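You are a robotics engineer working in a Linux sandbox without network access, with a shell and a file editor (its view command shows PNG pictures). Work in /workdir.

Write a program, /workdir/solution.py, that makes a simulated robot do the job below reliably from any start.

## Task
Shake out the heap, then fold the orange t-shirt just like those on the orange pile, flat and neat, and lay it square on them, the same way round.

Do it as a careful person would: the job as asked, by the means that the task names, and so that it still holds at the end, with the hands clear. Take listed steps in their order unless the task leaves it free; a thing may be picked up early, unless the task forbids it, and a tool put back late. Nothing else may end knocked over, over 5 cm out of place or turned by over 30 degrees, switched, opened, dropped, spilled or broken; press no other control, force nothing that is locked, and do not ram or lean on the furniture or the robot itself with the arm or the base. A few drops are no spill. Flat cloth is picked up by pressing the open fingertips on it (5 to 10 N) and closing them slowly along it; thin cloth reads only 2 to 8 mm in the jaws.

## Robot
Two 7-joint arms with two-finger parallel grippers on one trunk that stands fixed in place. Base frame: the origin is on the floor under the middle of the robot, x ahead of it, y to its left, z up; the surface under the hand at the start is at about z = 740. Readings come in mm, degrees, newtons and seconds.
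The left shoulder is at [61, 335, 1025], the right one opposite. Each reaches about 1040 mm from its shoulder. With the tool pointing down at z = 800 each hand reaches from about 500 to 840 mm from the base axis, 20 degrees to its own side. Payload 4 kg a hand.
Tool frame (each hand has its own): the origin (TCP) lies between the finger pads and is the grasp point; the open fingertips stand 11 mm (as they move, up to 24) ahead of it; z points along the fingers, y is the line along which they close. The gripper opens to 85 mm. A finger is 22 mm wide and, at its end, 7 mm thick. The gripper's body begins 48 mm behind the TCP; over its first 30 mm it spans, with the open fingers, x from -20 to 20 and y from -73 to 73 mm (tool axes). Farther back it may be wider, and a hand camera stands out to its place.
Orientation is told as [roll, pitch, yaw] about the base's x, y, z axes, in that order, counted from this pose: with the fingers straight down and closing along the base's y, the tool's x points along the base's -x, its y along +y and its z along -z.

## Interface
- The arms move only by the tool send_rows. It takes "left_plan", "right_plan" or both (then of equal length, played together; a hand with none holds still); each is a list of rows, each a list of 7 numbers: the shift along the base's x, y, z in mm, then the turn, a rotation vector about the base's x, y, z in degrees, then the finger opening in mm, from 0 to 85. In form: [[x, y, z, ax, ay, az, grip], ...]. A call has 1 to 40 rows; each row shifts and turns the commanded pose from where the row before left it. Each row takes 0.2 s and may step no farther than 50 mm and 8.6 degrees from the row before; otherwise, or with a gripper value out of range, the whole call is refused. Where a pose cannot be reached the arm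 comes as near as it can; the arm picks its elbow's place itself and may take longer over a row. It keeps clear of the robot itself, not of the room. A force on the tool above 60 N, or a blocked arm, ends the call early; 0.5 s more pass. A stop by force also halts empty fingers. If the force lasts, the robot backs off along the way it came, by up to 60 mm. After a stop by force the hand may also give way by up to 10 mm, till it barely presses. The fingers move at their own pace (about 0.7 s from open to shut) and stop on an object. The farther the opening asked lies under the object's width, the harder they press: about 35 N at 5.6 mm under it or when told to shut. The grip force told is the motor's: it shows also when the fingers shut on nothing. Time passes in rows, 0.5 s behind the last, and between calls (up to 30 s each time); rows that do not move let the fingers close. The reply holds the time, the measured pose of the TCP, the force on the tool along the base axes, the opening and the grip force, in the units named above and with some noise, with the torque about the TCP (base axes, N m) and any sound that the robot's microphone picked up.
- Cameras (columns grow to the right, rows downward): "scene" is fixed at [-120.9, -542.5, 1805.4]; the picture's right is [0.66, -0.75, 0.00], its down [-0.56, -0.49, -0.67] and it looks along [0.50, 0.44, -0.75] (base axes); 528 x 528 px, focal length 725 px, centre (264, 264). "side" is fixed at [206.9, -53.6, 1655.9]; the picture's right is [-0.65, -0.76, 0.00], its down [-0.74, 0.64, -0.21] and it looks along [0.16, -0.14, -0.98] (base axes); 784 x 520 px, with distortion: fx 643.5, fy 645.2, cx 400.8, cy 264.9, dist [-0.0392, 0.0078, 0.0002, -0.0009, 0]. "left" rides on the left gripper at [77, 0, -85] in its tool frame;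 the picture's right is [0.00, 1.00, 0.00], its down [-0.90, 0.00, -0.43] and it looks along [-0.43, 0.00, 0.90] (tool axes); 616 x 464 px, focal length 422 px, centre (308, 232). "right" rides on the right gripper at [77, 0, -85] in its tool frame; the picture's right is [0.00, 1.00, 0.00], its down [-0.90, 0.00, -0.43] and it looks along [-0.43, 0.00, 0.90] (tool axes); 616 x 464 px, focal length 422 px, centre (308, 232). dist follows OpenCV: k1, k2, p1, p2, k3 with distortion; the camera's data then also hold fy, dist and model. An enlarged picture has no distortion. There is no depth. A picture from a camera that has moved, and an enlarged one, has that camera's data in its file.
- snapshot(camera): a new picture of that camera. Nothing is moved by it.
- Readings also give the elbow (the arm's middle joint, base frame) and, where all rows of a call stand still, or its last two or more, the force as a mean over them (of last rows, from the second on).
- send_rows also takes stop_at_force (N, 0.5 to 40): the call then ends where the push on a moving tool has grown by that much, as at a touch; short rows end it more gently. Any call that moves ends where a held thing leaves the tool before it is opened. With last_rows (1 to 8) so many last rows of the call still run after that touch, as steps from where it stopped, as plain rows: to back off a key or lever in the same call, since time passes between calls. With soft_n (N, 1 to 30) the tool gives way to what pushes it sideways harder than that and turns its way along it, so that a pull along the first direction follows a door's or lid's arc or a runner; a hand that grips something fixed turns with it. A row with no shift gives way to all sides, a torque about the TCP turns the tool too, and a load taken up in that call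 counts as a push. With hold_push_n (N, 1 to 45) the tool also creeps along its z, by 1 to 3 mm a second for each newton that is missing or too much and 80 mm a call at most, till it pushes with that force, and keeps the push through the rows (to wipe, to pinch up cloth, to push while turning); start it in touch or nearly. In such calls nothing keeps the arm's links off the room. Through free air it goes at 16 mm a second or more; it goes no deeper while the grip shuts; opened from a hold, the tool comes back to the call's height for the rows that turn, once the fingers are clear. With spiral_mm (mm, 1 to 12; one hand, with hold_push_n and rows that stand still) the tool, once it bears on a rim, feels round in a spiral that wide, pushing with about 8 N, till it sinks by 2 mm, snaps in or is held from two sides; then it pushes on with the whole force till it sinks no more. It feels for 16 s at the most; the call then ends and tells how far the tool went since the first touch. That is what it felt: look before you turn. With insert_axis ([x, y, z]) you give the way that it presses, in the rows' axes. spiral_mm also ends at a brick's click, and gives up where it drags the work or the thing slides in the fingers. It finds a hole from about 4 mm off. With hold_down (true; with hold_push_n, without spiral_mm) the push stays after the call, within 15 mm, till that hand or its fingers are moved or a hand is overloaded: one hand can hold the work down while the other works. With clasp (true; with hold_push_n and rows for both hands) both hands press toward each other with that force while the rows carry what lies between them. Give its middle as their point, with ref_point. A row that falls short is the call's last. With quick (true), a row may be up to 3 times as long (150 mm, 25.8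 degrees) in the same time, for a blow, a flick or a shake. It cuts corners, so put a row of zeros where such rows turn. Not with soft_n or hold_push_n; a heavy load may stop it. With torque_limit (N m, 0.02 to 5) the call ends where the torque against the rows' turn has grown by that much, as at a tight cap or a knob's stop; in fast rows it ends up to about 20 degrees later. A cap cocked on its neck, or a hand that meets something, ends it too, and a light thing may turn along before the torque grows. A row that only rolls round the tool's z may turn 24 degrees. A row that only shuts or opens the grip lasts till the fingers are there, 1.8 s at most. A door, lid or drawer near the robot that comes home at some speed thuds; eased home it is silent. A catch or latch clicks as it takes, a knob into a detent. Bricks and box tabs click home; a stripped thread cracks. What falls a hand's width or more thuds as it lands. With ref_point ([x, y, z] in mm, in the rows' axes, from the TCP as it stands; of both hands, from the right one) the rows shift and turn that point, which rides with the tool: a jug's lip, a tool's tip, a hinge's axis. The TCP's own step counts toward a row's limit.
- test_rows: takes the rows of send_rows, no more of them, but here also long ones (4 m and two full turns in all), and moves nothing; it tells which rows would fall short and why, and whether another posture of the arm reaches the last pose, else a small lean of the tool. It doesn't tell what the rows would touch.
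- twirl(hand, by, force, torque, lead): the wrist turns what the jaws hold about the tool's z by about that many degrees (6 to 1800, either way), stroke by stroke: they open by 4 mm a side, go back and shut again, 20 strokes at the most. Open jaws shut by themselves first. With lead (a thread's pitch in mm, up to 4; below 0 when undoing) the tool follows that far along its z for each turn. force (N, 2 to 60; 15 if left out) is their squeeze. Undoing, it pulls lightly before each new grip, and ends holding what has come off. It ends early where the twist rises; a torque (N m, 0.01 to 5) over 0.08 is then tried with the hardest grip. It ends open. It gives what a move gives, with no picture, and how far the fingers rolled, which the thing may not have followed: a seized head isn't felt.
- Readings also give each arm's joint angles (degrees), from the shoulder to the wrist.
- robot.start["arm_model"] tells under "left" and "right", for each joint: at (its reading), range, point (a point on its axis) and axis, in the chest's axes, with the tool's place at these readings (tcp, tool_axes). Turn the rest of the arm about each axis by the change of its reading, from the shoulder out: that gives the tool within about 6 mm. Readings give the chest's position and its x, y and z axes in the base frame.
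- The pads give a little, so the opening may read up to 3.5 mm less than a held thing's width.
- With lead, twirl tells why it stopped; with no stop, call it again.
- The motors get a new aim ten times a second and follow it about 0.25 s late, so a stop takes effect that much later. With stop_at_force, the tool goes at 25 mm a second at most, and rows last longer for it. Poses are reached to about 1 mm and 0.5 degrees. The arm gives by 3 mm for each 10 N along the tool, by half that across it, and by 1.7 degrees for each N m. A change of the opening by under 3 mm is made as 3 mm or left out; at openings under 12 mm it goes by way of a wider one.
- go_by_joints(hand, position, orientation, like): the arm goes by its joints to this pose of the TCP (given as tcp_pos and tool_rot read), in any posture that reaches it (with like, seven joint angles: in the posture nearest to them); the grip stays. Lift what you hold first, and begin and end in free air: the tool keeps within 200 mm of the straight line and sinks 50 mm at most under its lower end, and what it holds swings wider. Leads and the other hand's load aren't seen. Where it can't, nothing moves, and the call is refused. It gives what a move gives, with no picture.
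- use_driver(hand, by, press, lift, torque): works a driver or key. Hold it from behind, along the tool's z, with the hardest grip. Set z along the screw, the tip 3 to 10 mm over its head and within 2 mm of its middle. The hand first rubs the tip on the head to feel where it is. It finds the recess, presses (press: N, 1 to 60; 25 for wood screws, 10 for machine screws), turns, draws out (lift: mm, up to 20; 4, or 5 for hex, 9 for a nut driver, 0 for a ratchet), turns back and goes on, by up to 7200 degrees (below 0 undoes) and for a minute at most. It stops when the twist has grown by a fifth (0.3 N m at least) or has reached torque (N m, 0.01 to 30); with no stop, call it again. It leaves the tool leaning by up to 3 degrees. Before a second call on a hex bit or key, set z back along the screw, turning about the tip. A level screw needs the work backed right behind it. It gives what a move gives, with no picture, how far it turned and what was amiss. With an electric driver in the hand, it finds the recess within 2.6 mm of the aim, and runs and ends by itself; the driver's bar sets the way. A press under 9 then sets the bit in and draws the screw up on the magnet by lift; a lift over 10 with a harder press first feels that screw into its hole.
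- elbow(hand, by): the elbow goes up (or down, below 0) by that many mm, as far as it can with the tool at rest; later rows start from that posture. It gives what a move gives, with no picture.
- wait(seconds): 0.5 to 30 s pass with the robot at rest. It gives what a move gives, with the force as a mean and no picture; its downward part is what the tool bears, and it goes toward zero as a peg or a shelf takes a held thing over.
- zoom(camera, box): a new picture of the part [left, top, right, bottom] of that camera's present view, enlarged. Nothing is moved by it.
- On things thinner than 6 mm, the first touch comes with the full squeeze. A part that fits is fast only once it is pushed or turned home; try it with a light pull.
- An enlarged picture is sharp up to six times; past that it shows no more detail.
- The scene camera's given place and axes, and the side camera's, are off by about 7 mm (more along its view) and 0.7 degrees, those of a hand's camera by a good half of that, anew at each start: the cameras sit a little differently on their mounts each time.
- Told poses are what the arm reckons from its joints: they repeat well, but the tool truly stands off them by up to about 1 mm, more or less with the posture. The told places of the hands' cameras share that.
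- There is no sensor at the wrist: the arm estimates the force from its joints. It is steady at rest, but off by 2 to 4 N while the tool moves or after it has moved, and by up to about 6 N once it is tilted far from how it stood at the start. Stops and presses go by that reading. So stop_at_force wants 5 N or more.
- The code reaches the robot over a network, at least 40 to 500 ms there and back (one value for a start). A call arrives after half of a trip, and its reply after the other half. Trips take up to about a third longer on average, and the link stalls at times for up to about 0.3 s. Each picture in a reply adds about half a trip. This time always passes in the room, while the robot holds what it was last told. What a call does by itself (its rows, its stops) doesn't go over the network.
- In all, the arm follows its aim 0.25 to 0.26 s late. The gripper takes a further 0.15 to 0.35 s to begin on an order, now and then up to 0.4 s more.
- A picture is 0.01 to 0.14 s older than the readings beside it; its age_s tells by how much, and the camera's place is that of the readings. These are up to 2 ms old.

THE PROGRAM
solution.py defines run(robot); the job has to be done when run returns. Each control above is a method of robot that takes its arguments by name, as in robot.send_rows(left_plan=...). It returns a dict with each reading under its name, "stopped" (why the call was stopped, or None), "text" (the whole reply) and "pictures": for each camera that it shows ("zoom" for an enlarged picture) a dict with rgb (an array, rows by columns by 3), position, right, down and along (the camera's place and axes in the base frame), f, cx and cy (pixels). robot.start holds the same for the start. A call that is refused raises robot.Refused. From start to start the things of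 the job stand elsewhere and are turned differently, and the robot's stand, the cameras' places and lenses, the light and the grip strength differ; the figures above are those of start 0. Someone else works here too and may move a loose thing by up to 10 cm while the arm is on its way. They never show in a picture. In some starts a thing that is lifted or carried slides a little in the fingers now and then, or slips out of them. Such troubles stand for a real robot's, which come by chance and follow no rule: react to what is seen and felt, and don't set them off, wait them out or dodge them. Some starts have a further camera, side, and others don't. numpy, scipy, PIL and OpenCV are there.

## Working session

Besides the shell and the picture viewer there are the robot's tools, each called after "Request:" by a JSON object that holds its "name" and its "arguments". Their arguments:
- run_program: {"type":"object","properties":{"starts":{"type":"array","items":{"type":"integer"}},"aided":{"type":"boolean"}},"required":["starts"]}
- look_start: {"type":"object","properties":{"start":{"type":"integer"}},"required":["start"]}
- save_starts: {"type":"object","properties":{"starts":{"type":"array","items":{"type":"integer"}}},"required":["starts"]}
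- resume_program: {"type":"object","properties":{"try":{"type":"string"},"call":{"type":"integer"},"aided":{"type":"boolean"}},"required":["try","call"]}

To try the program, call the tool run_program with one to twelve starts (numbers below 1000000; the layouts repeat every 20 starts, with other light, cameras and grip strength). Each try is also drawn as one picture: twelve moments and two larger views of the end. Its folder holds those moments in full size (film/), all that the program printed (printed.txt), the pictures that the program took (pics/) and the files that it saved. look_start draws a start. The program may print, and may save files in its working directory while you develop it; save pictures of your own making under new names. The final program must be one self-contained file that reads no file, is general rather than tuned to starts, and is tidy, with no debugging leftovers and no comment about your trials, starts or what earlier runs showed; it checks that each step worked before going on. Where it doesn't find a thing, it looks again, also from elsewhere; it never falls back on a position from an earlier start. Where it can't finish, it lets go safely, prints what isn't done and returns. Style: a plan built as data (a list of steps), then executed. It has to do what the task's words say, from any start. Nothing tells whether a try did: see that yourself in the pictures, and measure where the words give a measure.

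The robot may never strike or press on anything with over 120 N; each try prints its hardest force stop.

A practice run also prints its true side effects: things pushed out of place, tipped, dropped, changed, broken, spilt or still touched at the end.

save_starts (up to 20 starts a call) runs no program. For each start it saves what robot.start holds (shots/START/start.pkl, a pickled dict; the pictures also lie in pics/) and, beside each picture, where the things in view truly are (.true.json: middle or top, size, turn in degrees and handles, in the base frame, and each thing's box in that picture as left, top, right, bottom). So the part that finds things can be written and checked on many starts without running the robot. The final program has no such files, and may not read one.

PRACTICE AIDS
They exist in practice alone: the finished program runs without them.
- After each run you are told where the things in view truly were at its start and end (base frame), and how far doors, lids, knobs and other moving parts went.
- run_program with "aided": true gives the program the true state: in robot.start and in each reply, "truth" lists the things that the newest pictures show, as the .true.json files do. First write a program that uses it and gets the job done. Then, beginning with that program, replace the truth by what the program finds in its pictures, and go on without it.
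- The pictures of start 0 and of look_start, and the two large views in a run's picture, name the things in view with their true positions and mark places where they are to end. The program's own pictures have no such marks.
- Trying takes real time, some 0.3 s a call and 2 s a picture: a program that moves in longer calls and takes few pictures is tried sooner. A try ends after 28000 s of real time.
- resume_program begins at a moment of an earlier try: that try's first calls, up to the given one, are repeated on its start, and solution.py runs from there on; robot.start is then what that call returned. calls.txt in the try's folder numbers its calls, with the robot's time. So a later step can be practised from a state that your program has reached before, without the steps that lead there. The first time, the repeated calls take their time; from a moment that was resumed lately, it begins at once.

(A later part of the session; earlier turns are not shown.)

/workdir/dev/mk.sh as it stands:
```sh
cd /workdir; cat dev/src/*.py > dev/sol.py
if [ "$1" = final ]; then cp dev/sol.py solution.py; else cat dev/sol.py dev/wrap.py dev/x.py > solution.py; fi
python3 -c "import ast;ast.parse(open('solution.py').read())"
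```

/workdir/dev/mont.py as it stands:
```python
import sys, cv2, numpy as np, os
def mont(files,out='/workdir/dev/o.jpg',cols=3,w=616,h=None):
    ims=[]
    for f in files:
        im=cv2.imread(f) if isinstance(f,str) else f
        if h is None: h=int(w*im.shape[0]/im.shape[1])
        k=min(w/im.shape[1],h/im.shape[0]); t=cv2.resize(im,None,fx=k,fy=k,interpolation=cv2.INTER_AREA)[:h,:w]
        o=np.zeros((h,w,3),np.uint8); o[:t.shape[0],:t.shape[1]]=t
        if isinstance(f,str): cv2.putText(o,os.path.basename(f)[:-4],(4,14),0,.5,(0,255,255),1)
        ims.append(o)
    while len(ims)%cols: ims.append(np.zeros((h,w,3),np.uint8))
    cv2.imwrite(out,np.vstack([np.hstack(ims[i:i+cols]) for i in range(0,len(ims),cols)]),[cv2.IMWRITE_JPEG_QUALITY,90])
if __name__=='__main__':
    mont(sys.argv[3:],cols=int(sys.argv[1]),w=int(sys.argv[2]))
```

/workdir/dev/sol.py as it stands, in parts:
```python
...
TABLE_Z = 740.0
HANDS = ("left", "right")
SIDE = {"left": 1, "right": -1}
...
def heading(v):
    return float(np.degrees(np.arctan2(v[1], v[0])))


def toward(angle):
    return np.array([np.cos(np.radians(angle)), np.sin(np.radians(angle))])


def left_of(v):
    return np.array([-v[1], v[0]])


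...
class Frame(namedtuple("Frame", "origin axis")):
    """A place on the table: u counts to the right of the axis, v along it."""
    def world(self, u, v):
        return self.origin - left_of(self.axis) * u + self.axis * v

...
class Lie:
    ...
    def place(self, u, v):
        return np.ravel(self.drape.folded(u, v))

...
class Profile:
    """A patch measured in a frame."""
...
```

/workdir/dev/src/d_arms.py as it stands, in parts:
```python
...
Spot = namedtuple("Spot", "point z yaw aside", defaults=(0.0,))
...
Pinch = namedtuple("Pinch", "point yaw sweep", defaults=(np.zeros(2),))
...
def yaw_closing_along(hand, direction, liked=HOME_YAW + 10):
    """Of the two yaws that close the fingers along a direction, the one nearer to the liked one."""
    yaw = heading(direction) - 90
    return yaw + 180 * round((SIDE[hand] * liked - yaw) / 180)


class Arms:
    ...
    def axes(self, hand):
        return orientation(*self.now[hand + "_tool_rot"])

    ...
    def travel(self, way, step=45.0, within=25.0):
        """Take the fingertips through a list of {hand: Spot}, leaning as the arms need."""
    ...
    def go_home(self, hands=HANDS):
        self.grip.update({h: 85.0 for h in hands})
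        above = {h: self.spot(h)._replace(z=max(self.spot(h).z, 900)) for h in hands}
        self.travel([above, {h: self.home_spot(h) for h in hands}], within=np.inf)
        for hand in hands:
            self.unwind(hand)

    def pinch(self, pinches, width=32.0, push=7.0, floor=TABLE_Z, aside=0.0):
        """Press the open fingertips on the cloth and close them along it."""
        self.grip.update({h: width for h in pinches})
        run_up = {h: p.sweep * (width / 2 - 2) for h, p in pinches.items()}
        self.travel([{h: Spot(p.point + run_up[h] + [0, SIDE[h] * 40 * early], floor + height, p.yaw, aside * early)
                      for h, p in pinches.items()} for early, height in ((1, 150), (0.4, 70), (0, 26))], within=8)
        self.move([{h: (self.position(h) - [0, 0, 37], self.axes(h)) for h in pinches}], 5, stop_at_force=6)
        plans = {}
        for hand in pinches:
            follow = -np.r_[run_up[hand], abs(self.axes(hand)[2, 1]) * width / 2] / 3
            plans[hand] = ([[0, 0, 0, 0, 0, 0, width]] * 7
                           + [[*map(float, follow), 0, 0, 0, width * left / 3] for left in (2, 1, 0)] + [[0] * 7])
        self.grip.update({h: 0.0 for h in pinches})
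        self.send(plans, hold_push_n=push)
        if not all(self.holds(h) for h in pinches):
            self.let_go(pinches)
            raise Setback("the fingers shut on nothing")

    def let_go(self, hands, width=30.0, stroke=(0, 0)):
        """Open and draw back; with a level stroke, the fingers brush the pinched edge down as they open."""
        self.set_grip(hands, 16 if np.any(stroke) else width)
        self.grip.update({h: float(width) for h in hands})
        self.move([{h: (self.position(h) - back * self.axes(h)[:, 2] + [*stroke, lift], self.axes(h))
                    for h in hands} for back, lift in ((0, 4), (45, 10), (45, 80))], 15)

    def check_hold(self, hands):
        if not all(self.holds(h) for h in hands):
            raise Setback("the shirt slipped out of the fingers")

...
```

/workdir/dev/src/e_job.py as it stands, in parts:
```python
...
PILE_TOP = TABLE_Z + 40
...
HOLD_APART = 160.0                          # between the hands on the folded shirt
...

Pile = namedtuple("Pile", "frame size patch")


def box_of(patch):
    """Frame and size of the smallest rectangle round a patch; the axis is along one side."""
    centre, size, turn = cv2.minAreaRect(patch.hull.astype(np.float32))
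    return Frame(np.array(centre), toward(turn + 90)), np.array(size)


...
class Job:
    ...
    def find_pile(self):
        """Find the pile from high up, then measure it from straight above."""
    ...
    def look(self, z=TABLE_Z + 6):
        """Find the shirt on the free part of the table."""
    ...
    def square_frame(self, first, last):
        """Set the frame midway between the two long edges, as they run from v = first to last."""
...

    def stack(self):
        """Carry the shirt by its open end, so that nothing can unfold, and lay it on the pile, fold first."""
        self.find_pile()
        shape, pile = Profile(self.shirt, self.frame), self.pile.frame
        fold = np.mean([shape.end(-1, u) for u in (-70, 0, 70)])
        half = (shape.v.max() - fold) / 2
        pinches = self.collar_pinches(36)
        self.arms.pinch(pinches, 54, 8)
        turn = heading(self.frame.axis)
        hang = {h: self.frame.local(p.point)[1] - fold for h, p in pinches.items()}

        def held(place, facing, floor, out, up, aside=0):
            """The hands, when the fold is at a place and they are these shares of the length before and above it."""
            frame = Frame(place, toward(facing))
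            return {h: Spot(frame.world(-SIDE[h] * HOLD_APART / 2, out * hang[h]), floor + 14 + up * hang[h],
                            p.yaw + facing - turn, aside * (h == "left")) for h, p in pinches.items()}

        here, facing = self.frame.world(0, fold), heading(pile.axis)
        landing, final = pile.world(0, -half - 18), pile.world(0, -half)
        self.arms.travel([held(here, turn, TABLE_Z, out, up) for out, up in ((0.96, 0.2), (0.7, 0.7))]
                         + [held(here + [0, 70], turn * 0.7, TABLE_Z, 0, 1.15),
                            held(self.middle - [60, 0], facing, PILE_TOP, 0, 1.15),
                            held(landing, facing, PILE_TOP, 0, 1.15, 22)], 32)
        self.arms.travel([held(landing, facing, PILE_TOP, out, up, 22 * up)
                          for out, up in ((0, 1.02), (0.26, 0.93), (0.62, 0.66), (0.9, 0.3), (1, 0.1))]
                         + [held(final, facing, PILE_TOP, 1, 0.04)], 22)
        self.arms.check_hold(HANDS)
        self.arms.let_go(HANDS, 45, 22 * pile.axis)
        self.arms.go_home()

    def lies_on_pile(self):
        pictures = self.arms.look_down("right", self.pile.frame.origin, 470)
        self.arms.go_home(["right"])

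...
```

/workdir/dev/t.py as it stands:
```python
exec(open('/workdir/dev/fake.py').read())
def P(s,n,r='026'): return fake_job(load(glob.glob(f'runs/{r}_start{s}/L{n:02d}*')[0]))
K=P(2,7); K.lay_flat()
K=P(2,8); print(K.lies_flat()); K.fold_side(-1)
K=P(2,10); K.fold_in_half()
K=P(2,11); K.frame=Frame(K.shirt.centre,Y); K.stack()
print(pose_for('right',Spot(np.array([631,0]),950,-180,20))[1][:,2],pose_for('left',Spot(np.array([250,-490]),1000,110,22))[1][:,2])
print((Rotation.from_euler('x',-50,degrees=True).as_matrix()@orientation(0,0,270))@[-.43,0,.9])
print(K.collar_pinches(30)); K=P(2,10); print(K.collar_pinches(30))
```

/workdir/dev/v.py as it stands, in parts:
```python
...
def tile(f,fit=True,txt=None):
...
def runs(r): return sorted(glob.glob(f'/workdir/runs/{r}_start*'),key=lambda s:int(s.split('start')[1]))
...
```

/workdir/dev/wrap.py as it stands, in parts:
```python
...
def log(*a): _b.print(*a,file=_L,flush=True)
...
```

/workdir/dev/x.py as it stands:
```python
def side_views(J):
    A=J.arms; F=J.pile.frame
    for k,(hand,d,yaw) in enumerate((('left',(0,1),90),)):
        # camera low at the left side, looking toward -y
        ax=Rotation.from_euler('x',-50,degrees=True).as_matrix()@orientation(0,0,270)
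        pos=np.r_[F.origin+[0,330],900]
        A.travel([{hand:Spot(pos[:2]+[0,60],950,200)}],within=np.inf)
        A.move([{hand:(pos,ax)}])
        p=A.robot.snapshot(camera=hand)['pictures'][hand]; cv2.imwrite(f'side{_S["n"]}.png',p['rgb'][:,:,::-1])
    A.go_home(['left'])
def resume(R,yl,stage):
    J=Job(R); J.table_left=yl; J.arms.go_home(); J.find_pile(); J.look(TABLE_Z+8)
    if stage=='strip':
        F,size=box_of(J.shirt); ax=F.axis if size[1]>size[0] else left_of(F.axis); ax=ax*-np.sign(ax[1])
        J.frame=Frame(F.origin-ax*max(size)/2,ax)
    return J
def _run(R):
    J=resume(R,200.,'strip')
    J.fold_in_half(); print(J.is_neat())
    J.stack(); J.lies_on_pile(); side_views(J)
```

View /workdir/dev/o.jpg

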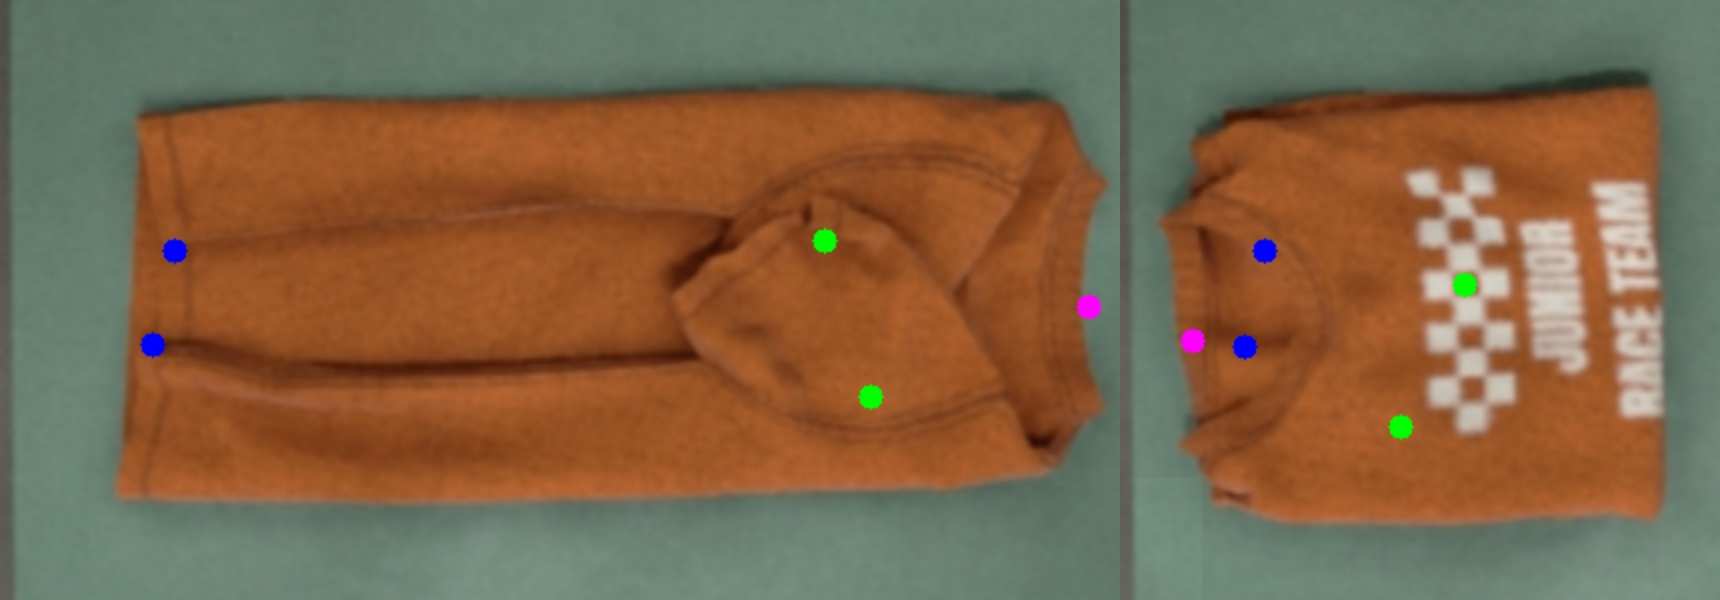

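```bash
cd /workdir; python3 - <<'E'
p='dev/src/e_job.py'
s=open(p).read()
a=s.index("        def held(place"); b=s.index("    def lies_on_pile(")
s=s[:a]+'''        def held(place, facing, floor, out, up, aside=(0, 0)):
            """The hands, when the fold is at a place and they are these shares of the length before and above it."""
            frame = Frame(place, toward(facing))
            return {h: Spot(frame.world(-SIDE[h] * HOLD_APART / 2, out * hang[h]), floor + 14 + up * hang[h],
                            pinches[h].yaw + facing - turn, lean) for h, lean in zip(HANDS, aside)}

        here, facing = self.frame.world(0, fold), heading(pile.axis)
        landing, final = pile.world(0, -half - 18), pile.world(0, -half)
        self.arms.travel([held(here, turn, TABLE_Z, 0.96, 0.2, (0, 10)),
                          held(here + [0, 30], turn * 0.9, TABLE_Z, 0.7, 0.7, (0, 20)),
                          held(here + [0, 120], turn * 0.6, TABLE_Z, 0, 1.15, (0, 15)),
                          held(here + [-30, 60], facing, PILE_TOP, 0, 1.15),
                          held(landing, facing, PILE_TOP, 0, 1.15, (22, 0))], 32)
        self.arms.travel([held(landing, facing, PILE_TOP, out, up, (22 * up, 0))
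                          for out, up in ((0, 1.02), (0.26, 0.93), (0.62, 0.66), (0.9, 0.3), (1, 0.1))]
                         + [held(final, facing, PILE_TOP, 1, 0.04)], 22)
        self.arms.check_hold(HANDS)
        self.arms.let_go(HANDS, 45, 22 * pile.axis)
        self.arms.go_home()

'''+s[b:]
open(p,'w').write(s)
p='dev/x.py'
s=open(p).read()
s=s[:s.index("def _run")]
s=s.replace("    return J\n","""    if stage=='package':
        J.look(TABLE_Z+15); F,size=box_of(J.shirt); ax=F.axis if abs(F.axis[1])>.7 else left_of(F.axis)
        J.frame=Frame(F.origin,ax*np.sign(ax[1])); J.square_frame(-90,70)
    return J
""")
open('dev/xbase.py','w').write(s)
open(p,'w').write(s+'''
def _run(R):
    J=resume(R,200.,'package'); J.find_pile=lambda:None
    cp=J.collar_pinches
    def even(inset):
        P=cp(44); return {h:p._replace(sweep=np.zeros(2),point=np.array([p.point[0],{'left':148,'right':142}[h]-32])) for h,p in P.items()}
    J.collar_pinches=even
    pin=J.arms.pinch; J.arms.pinch=lambda P,w,f:pin(P,44,9)
    J.stack(); J.lies_on_pile(); side_views(J)
''')
E
bash dev/mk.sh; python3 dev/t.py >/dev/null
```

```text
(no output)
```

Request:
{"name": "resume_program", "arguments": {"try": "028_start2", "call": 31, "aided": true}}

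```text
start 2: the program ran to its end; ended at 138 s after 28 calls; force stops 0; side effects: none; picture: runs/029_start2/film.png
truly, at the start (base frame, mm): orange t-shirt middle [436.0, -118.0, 775.0], its own corners (two of the hem, then the upper outer ends) [[355.0, -113.0, 742.0], [431.0, -95.0, 741.0], [453.0, -216.0, 741.0], [375.0, -45.0, 743.0]], the middle of its top edge [527.0, -171.0, 741.0], 17% lying open; folded orange t-shirt middle [376.0, -553.0, 771.0], turned -82.0 degrees; folded orange t-shirt middle [388.0, -542.0, 750.0], turned -85.0 degrees
truly, at the end (base frame, mm): orange t-shirt middle [598.0, -57.0, 759.0], its own corners (two of the hem, then the upper outer ends) [[551.0, -78.0, 742.0], [416.0, -128.0, 741.0], [469.0, -215.0, 750.0], [695.0, 73.0, 750.0]], the middle of its top edge [604.0, -80.0, 742.0], 31% lying open; door lever middle [872.0, 361.0, 1021.0], turned to -0.0 degrees (shut 0.0, open 40.0)
truly, parts that move: door lever turns from 0 (shut) to 40 (open) degrees: -0 at the start, -0 to -0 on the way, -0 at the end
tback(self.now["stopped"].split(";")[0])
<run_path>.Setback: stopped in row 9 (left hand): the held thing left the tool

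t 137.4
```

```bash
cd /workdir; tail -5 runs/028_start2/calls.txt; grep "^#\|>>>\|TRUTH\|Error" runs/029_start2/log.txt | tail -n +14 | grep -v "look_down<\|travel<look<" | cut -c1-370
```

```text
186 441.3 s send_rows
187 446.0 s send_rows
188 448.0 s send_rows
189 451.4 s send_rows
190 454.1 s send_rows
TRUTH 3 resume call=18 {'centre': [598.0, -57.0, 759.0], 'own_corners': [[551.0, -78.0, 742.0], [416.0, -128.0, 741.0], [469.0, -215.0, 750.0], [695.0, 73.0, 750.0]], 'neck': [604.0, -80.0, 742.0], 'lies_open': 0.31, 'top_z': 802.0, 'corners': [[407.0, -126.0, 747.0], [469.0, -215.0, 750.0], [743.0, 33.0, 749.0], [697.0, 113.0, 762.0]]}
TRUTH 4 resume call=24 {'centre': [598.0, -57.0, 759.0], 'own_corners': [[551.0, -78.0, 742.0], [416.0, -128.0, 741.0], [469.0, -215.0, 750.0], [695.0, 73.0, 750.0]], 'neck': [604.0, -80.0, 742.0], 'lies_open': 0.31, 'top_z': 802.0, 'corners': [[407.0, -126.0, 747.0], [469.0, -215.0, 750.0], [743.0, 33.0, 749.0], [697.0, 113.0, 762.0]]}
#26  travel<pinch<<lambda><stack t=131.4 r=149  | l [498 116 787] [   0    0 -111] F[1.1, -1.2, 0.4] w44.5 j[ 26  42   0  97   0  41 -95] | r [638 109 788] [   0    4 -147] F[-1.9, 0.9, -0.3] w44.5 j[36 70 -4 32  4 73 -5] 
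#27  pinch<<lambda><stack t=133.6 r=153  | l [498 116 762] [   0    0 -111] F[-0.6, -0.3, 0.1] w44.5 j[ 26  45   0  98   0  38 -95] | r [639 108 762] [   0    4 -147] F[-3.7, -0.2, 1.1] w44.8 j[36 72 -4 33  4 70 -5] 
#28  pinch<<lambda><stack t=137.4 r=162 STOP stopped in row 9 (left hand): the held thing left the tool; the commanded pose is now the  | l [498 116 764] [   0    0 -111] F[1.7, 0.1, 0.6] w14.8 j[ 26  45   0  98   0  37 -95] | r [640 110 765] [   0    5 -147] F[-2.2, 0.0, 0.2] w12.1 j[36 72 -4 33  4 70 -6] 
```

```bash
cd /workdir; python3 - <<'E'
p='dev/src/d_arms.py'
s=open(p).read()
s=s.replace('''            follow = -np.r_[run_up[hand], abs(self.axes(hand)[2, 1]) * width / 2] / 3
''','''            low_finger = round(abs(self.axes(hand)[2, 1]) * width / 2)
            follow = -np.r_[run_up[hand], low_finger] / 3
''')
open(p,'w').write(s)
E
bash dev/mk.sh
```

```text
(no output)
```

Request:
{"name": "resume_program", "arguments": {"try": "028_start2", "call": 180, "aided": true}}

```text
start 2: the program ran to its end; ended at 538 s after 43 calls; force stops 0; side effects: none; picture: runs/030_start2/film.png
truly, at the start (base frame, mm): orange t-shirt middle [436.0, -118.0, 775.0], its own corners (two of the hem, then the upper outer ends) [[355.0, -113.0, 742.0], [431.0, -95.0, 741.0], [453.0, -216.0, 741.0], [375.0, -45.0, 743.0]], the middle of its top edge [527.0, -171.0, 741.0], 17% lying open; folded orange t-shirt middle [376.0, -553.0, 771.0], turned -82.0 degrees; folded orange t-shirt middle [388.0, -542.0, 750.0], turned -85.0 degrees
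truly, at the end (base frame, mm): orange t-shirt middle [333.0, -507.0, 783.0], its own corners (two of the hem, then the upper outer ends) [[310.0, -365.0, 756.0], [346.0, -398.0, 747.0], [347.0, -543.0, 793.0], [332.0, -550.0, 790.0]], the middle of its top edge [492.0, -523.0, 782.0], 36% lying open; folded orange t-shirt middle [376.0, -553.0, 771.0], turned -82.0 degrees; folded orange t-shirt middle [388.0, -542.0, 750.0], turned -85.0 degrees
truly, parts that move: door lever turns from 0 (shut) to 40 (open) degrees: -0 at the start, -0 to -0 on the way, -0 at the end
t 538.0
```

```bash
cd /workdir; cat > dev/lg.sh <<'E'
grep "^#\|>>>\|TRUTH\|Error\|VAR" /workdir/runs/$1_start${2:-*}/log.txt | tail -n +${3:-1} | grep -v "look_down<\|travel<look<\|<resume\| resume \|side_views" | sed "s/'own_corners'/own/; s/\.0\b//g" | cut -c1-370
E
bash dev/lg.sh 030 2
```

```text
TRUTH 1 find_pile call=6 {'centre': [491, 33, 753], own: [[476, 137, 752], [524, 127, 748], [436, 59, 762], [507, 27, 745]], 'neck': [479, 163, 753], 'lies_open': 0.27, 'top_z': 778, 'corners': [[397, 148, 742], [390, -71, 758], [598, -69, 765], [590, 141, 742]]}
TRUTH 2 find_pile call=11 {'centre': [491, 33, 753], own: [[476, 137, 752], [524, 127, 748], [436, 59, 762], [507, 27, 745]], 'neck': [479, 163, 753], 'lies_open': 0.27, 'top_z': 778, 'corners': [[397, 148, 742], [390, -71, 758], [598, -69, 765], [590, 141, 742]]}
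#25  travel<pinch<<lambda><stack t=474.1 r=96  | l [412 116 787] [   0    0 -160] F[1.7, -0.6, 0.2] w43.9 j[ 12  40 -28 112  30  36 -79] | r [572 110 788] [  0   0 163] F[-0.5, -0.6, -0.3] w43.9 j[ 46  65  15  46 -14  71 -51] 
#26  pinch<<lambda><stack t=476.1 r=104  | l [413 115 771] [   0    0 -160] F[1.4, -0.4, 3.1] w43.9 j[ 12  42 -27 112  33  33 -81] | r [573 111 771] [  0   0 163] F[-1.1, -1, 3] w43.9 j[ 46  66  15  46 -14  69 -51] 
#27  pinch<<lambda><stack t=485.1 r=156  | l [415 113 771] [   1    0 -161] F[3.3, -3.1, 9] w5.6 j[ 13  42 -27 112  33  33 -81] | r [574 112 772] [ -1   0 164] F[-1.5, -0.7, 9.3] w7.6 j[ 46  66  15  47 -14  68 -50] 
#28  travel<stack t=494.3 r=192  | l [ 228 -470 1023] [ 28  26 116] F[-1, -2.7, -1.1] w4.9 j[ 60  65 -59  24  31  69  -8] | r [ 244 -647 1013] [ 1  0 79] F[0.1, 2.1, -0.4] w6.5 j[-10  16  64 103 -15  71 -23] 
#29  travel<stack t=498.7 r=217  | l [ 424 -450  819] [  1  31 116] F[0.7, 0.1, -0.4] w4.9 j[ 56  75 -40  33  46  49 -15] | r [ 438 -620  824] [ 0  0 79] F[-3.2, 0.1, 0.3] w6.5 j[ -9  44  46  99 -39  54 -29] 
#30  set_grip<let_go<stack t=499.9 r=222  | l [ 424 -450  819] [  1  31 115] F[1, -0.2, -0.5] w15.7 j[ 56  75 -39  34  46  48 -16] | r [ 438 -620  824] [ 0  0 79] F[-2.9, -0.3, 0.2] w15.7 j[ -9  44  46  99 -39  54 -29] 
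#31  let_go<stack t=502.9 r=228  | l [ 435 -426  938] [  1  31 115] F[-0.3, 0.2, -1.5] w44.8 j[ 54  66 -43  32  44  59 -11] | r [ 460 -618  948] [ 0  0 79] F[-2.2, -1.7, -0.9] w44.8 j[ -5  37  53  87 -30  72 -39] 
#32  travel<go_home<stack t=508.6 r=230  | l [ 399  501 1023] [  0   0 110] F[1.5, -1.6, -1] w84.8 j[-76  25 -70  97  24  75  71] | r [ 400 -501 1023] [   0    0 -110] F[-2.8, -1.2, -1.8] w84.8 j[-13  11  17  99  -3  70 101] 
#33 go_by_joints unwind<go_home<stack t=512.5 r=231  | l [ 400  500 1022] [  0   0 110] F[0.1, -0.9, -0.9] w84.8 j[-28  12  -1  98   0  71  96] 
TRUTH 5 lies_on_pile call=38 {'centre': [333, -507, 783], own: [[310, -365, 756], [346, -398, 747], [347, -543, 793], [332, -550, 790]], 'neck': [492, -523, 782], 'lies_open': 0.36, 'top_z': 822, 'corners': [[183, -462, 770], [433, -638, 796], [497, -469, 787], [248, -332, 742]]}
#39  travel<go_home<lies_on_pile t=521.4 r=235  | r [ 400 -499 1022] [   0    0 -110] F[-0.9, -0.1, 0.2] w85.1 j[-17  11  12  98  -3  70 100] 
```

```bash
cd /workdir; ls runs/030_start2/ runs/030_start2/film; python3 - <<'E'
import sys; sys.argv=['']
exec(open('/workdir/dev/v.py').read().split("if __name__")[0])
T=[cv2.resize(cv2.imread(f),(480,480)) for f in sorted(glob.glob('runs/030_start2/film/*'))[4:10]]
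T+=[cv2.resize(tile(glob.glob('runs/030_start2/L*lies*')[0]),(480,480)),cv2.resize(cv2.imread(glob.glob('runs/030_start2/side*')[0]),(480,480))]
mont(T,cols=4,w=480)
E
```

```text
runs/030_start2/:
L01_find_pile.pkl
L02_find_pile.pkl
L03_resume.pkl
L04_resume.pkl
L05_lies_on_pile.pkl
calls.txt
film
film.png
log.txt
pics
printed.txt
side5.png
solution.py

runs/030_start2/film:
00_362s.png
01_383s.png
02_383s.png
03_404s.png
04_426s.png
05_450s.png
06_450s.png
07_474s.png
08_500s.png
09_530s.png
10_530s.png
11_538s.png
```

View /workdir/dev/o.jpg

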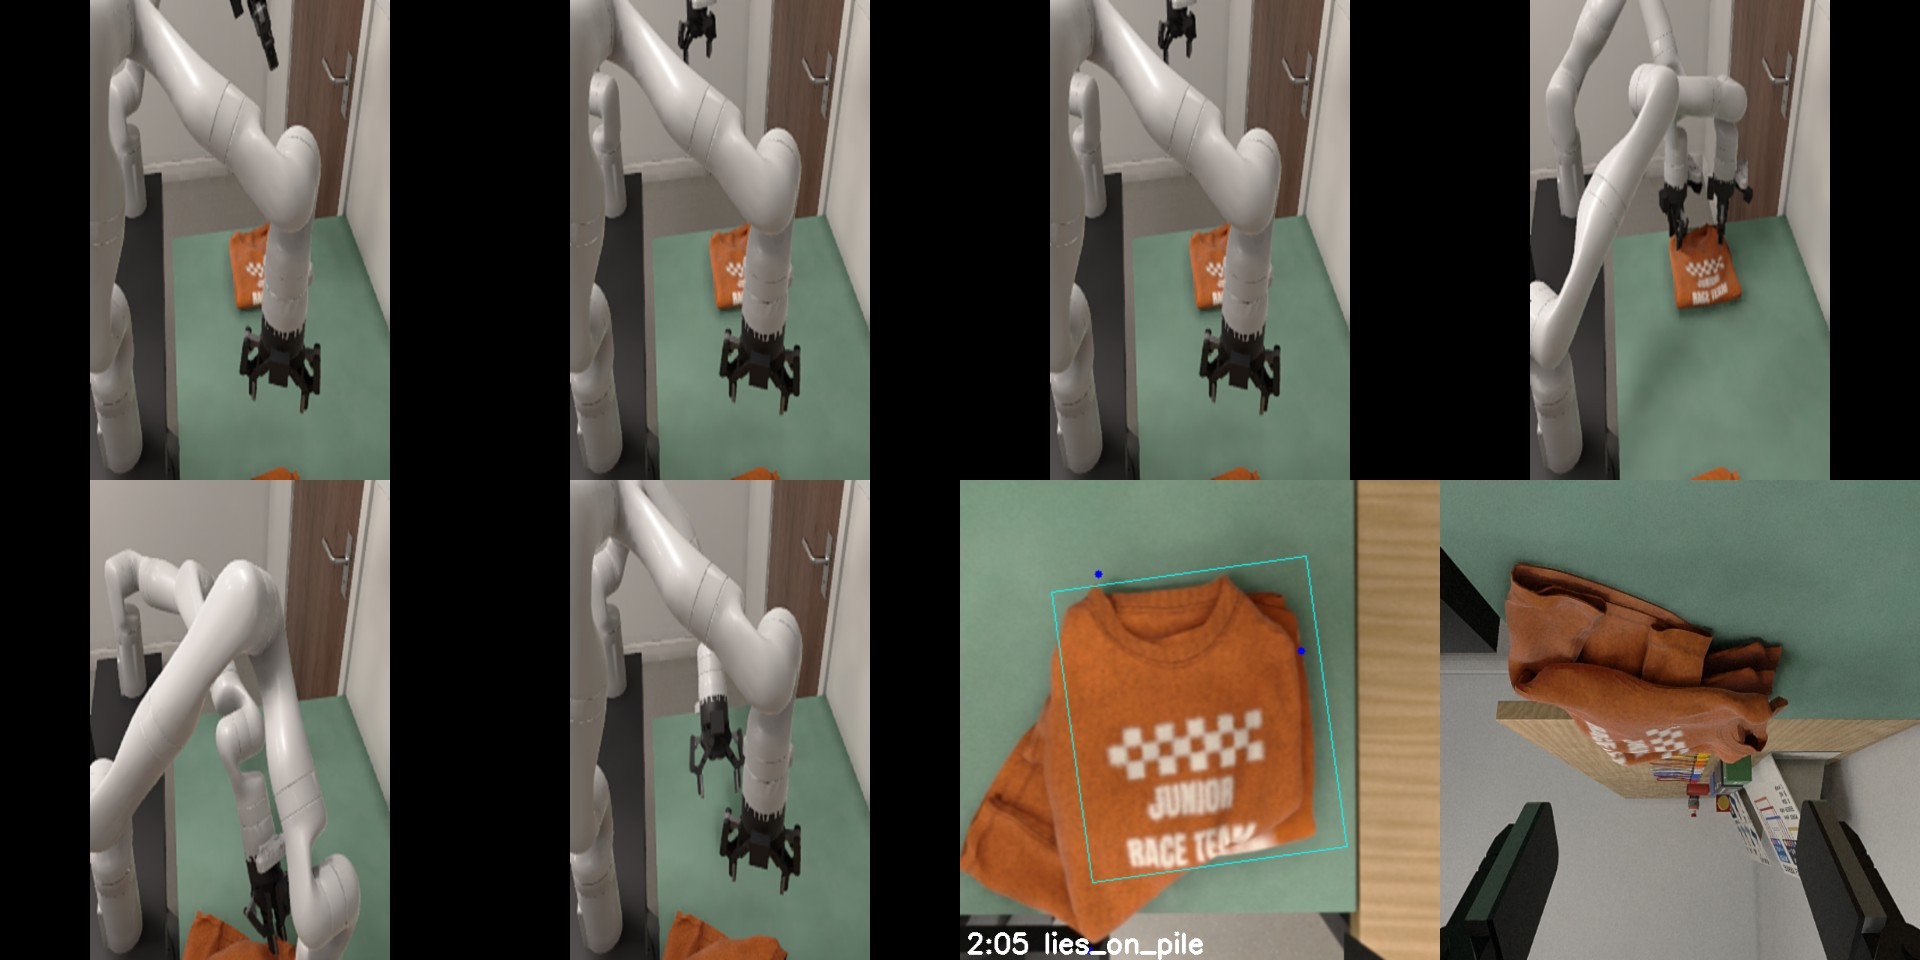

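```bash
cd /workdir; cp dev/src/e_job.py dev/e_job_collarhold.py; python3 - <<'E'
p='dev/src/e_job.py'
s=open(p).read()
a=s.index("    def stack("); b=s.index("    def lies_on_pile(")
s=s[:a]+'''    def stack(self):
        """Carry the shirt by its fold, and draw it over the pile's far edge onto the pile."""
        self.find_pile()
        shape, pile, turn = Profile(self.shirt, self.frame), self.pile.frame, heading(self.frame.axis)
        across = {h: -SIDE[h] * HOLD_APART / 2 for h in HANDS}
        folds = {h: shape.end(-1, across[h]) for h in HANDS}
        pinches = {h: Pinch(self.frame.world(across[h], folds[h] + 28),
                            yaw_closing_along(h, self.frame.axis, 180), -self.frame.axis) for h in HANDS}
        self.arms.pinch(pinches, 45, 8, aside=12)
        collar, hang = shape.v.max(), {h: shape.v.max() - folds[h] - 28 for h in HANDS}

        def held(place, facing, floor, out, up, aside=(0, 0)):
            """The hands, these shares of the shirt's length behind and above a place."""
            frame = Frame(place, toward(facing))
            return {h: Spot(frame.world(across[h], -out * hang[h]), floor + 14 + up * hang[h],
                            pinches[h].yaw + facing - turn, lean) for h, lean in zip(HANDS, aside)}

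        def lifting(share, out, up, aside):
            return held(self.frame.origin + toward(turn * share) * collar, turn * share, TABLE_Z, out, up, (0, aside))

        facing, half = heading(pile.axis), (collar - np.mean(list(folds.values()))) / 2
        end = pile.world(0, half + 3)
        self.arms.travel([lifting(1, 0.98, 0.12, 10), lifting(0.7, 0.94, 0.3, 15), lifting(0.3, 0.75, 0.65, 10),
                          lifting(0, 0.45, 1, 0), lifting(0, 0.3, 1.3, 0), held(end, facing, PILE_TOP, -0.06, 1.1)], 32)
        self.arms.travel([held(end, facing, PILE_TOP, out, up, (15 * out, 0)) for out, up in DRAW_WAY], 22)
        self.arms.check_hold(HANDS)
        self.arms.let_go(HANDS, 45, -18 * pile.axis)
        self.arms.go_home()

'''+s[b:]
s=s.replace('''
Pile = namedtuple(''','''# Their way over the pile's edge: how far behind and above it, in shares of the length that hangs.
DRAW_WAY = [(-0.06, 0.86), (0.14, 0.83), (0.45, 0.64), (0.74, 0.32), (0.88, 0.1), (0.98, 0.04)]

Pile = namedtuple(''')
open(p,'w').write(s)
open('dev/x.py','w').write(open('dev/xbase.py').read()+'''
def _run(R):
    J=resume(R,200.,'package'); J.find_pile=lambda:None
    J.stack(); J.lies_on_pile(); side_views(J)
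''')
E
sed -i "s/pos=np.r_\[F.origin+\[0,330\],900\]/pos=np.r_[F.origin+[0,300],880]/; s/from_euler('x',-50/from_euler('x',-45/" dev/xbase.py dev/x.py
cat > dev/res.py <<'E'
# python3 dev/res.py RUN... : package, final top view, side view
import sys; A=sys.argv[1:]; sys.argv=['']
exec(open('/workdir/dev/v.py').read().split("if __name__")[0])
T=[]
for r in A:
    for d in runs(r):
        for f in sorted(glob.glob(d+'/L*lies*')):
            T.append(tile(f)); n=int(re.search(r'/L(\d+)',f)[1])
            for g in glob.glob(d+f'/side{n}.png'): T.append(cv2.resize(cv2.imread(g)[::-1,::-1][144:464,148:468],(640,640)))
mont(T,cols=min(len(T),4),w=480 if len(T)>3 else 640)
E
bash dev/mk.sh; python3 dev/t.py >/dev/null
```

```text
(no output)
```

Request:
{"name": "resume_program", "arguments": {"try": "028_start2", "call": 180, "aided": true}}

```text
start 2: the program ran to its end; ended at 539 s after 43 calls; force stops 0; side effects: none; picture: runs/031_start2/film.png
truly, at the start (base frame, mm): orange t-shirt middle [436.0, -118.0, 775.0], its own corners (two of the hem, then the upper outer ends) [[355.0, -113.0, 742.0], [431.0, -95.0, 741.0], [453.0, -216.0, 741.0], [375.0, -45.0, 743.0]], the middle of its top edge [527.0, -171.0, 741.0], 17% lying open; folded orange t-shirt middle [376.0, -553.0, 771.0], turned -82.0 degrees; folded orange t-shirt middle [388.0, -542.0, 750.0], turned -85.0 degrees
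truly, at the end (base frame, mm): orange t-shirt middle [370.0, -544.0, 793.0], its own corners (two of the hem, then the upper outer ends) [[481.0, -500.0, 798.0], [479.0, -597.0, 796.0], [423.0, -512.0, 793.0], [386.0, -557.0, 786.0]], the middle of its top edge [492.0, -513.0, 795.0], 30% lying open; folded orange t-shirt middle [376.0, -553.0, 771.0], turned -82.0 degrees; folded orange t-shirt middle [388.0, -542.0, 750.0], turned -85.0 degrees
t 539.2
```

```bash
cd /workdir; bash dev/lg.sh 031 2 14; python3 dev/res.py 031
```

```text
#25  travel<pinch<stack t=473.9 r=26  | l [419 -63 789] [   0    0 -178] F[1.5, -0.3, -0.8] w44.8 j[ 31  51 -30  86  29  52 -72] | r [578 -61 788] [   0    0 -178] F[-0.9, -0.3, 0.4] w45.2 j[ 32  52  10  75 -10  53 -18] 
#26  pinch<stack t=475.9 r=34  | l [420 -64 770] [   0    0 -178] F[1.4, -0.1, 2.7] w45.2 j[ 31  53 -28  86  30  50 -72] | r [579 -62 770] [   0    0 -178] F[-2.1, -0.1, 2.5] w45.2 j[ 32  53   9  76 -10  51 -18] 
#27  pinch<stack t=479.3 r=50  | l [420 -46 771] [   0    0 -178] F[1.2, -3.7, 9.7] w7.9 j[ 29  51 -28  90  30  47 -71] | r [578 -40 766] [   0    1 -178] F[-2.7, -0.3, 8.8] w30.1 j[ 34  55  10  74 -10  52 -20] 
#28  travel<stack t=487.9 r=89  | l [ 488 -436 1039] [-21  41  90] F[-0.3, -1.2, -2.2] w7.2 j[ 49  61 -50  35  56  51   3] | r [ 516 -610 1049] [-5  3 97] F[-0.7, -0.1, 0.3] w6.8 j[-10  30  39  71 -20  80 -36] 
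#29  travel<stack t=492.6 r=110  | l [ 284 -468  824] [11 27 97] F[1.2, -0.9, -0.2] w6.8 j[ 58  78 -57  29  43  59   8] | r [ 295 -638  825] [ 0  0 97] F[0.1, -1.2, -0.1] w6.8 j[-29  32  33 116 -27  39  -3] 
#30  set_grip<let_go<stack t=499 r=135  | l [ 283 -468  821] [11 27 96] F[0.7, -0.7, 0] w16 j[ 58  79 -57  29  42  60   8] | r [ 295 -638  825] [ 0  0 98] F[-0.6, -1.4, -0.3] w16 j[-29  32  33 116 -27  39  -3] 
#31  let_go<stack t=501.8 r=141  | l [ 271 -449  942] [11 27 97] F[0, -0.4, -0.5] w44.8 j[ 58  69 -59  29  41  68   5] | r [ 277 -640  950] [ 0  0 98] F[-0.2, -0.4, -0.3] w44.8 j[-23  18  41 108 -14  58 -13] 
#32  travel<go_home<stack t=508.4 r=144  | l [ 400  499 1021] [  0   0 110] F[0.9, -0.2, -1.4] w84.8 j[-79  39 -90  97  40  85  54] | r [ 400 -499 1022] [   0    0 -110] F[-0.2, 0, -1.9] w84.8 j[-19  11   8  99  -1  70  98] 
#33 go_by_joints unwind<go_home<stack t=514 r=146  | l [ 400  500 1022] [  0   0 110] F[0.6, -0.9, -0.2] w84.8 j[-29  12  -3  98   1  70  96] 
TRUTH 5 lies_on_pile call=38 {'centre': [370, -544, 793], own: [[481, -500, 798], [479, -597, 796], [423, -512, 793], [386, -557, 786]], 'neck': [492, -513, 795], 'lies_open': 0.3, 'top_z': 815, 'corners': [[255, -454, 790], [272, -661, 795], [487, -652, 787], [483, -439, 792]]}
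#39  travel<go_home<lies_on_pile t=523.1 r=151  | r [ 400 -500 1022] [   0    0 -110] F[-0.6, -2.7, 0.1] w85.1 j[-23  11   5  98  -1  70  98] 
```

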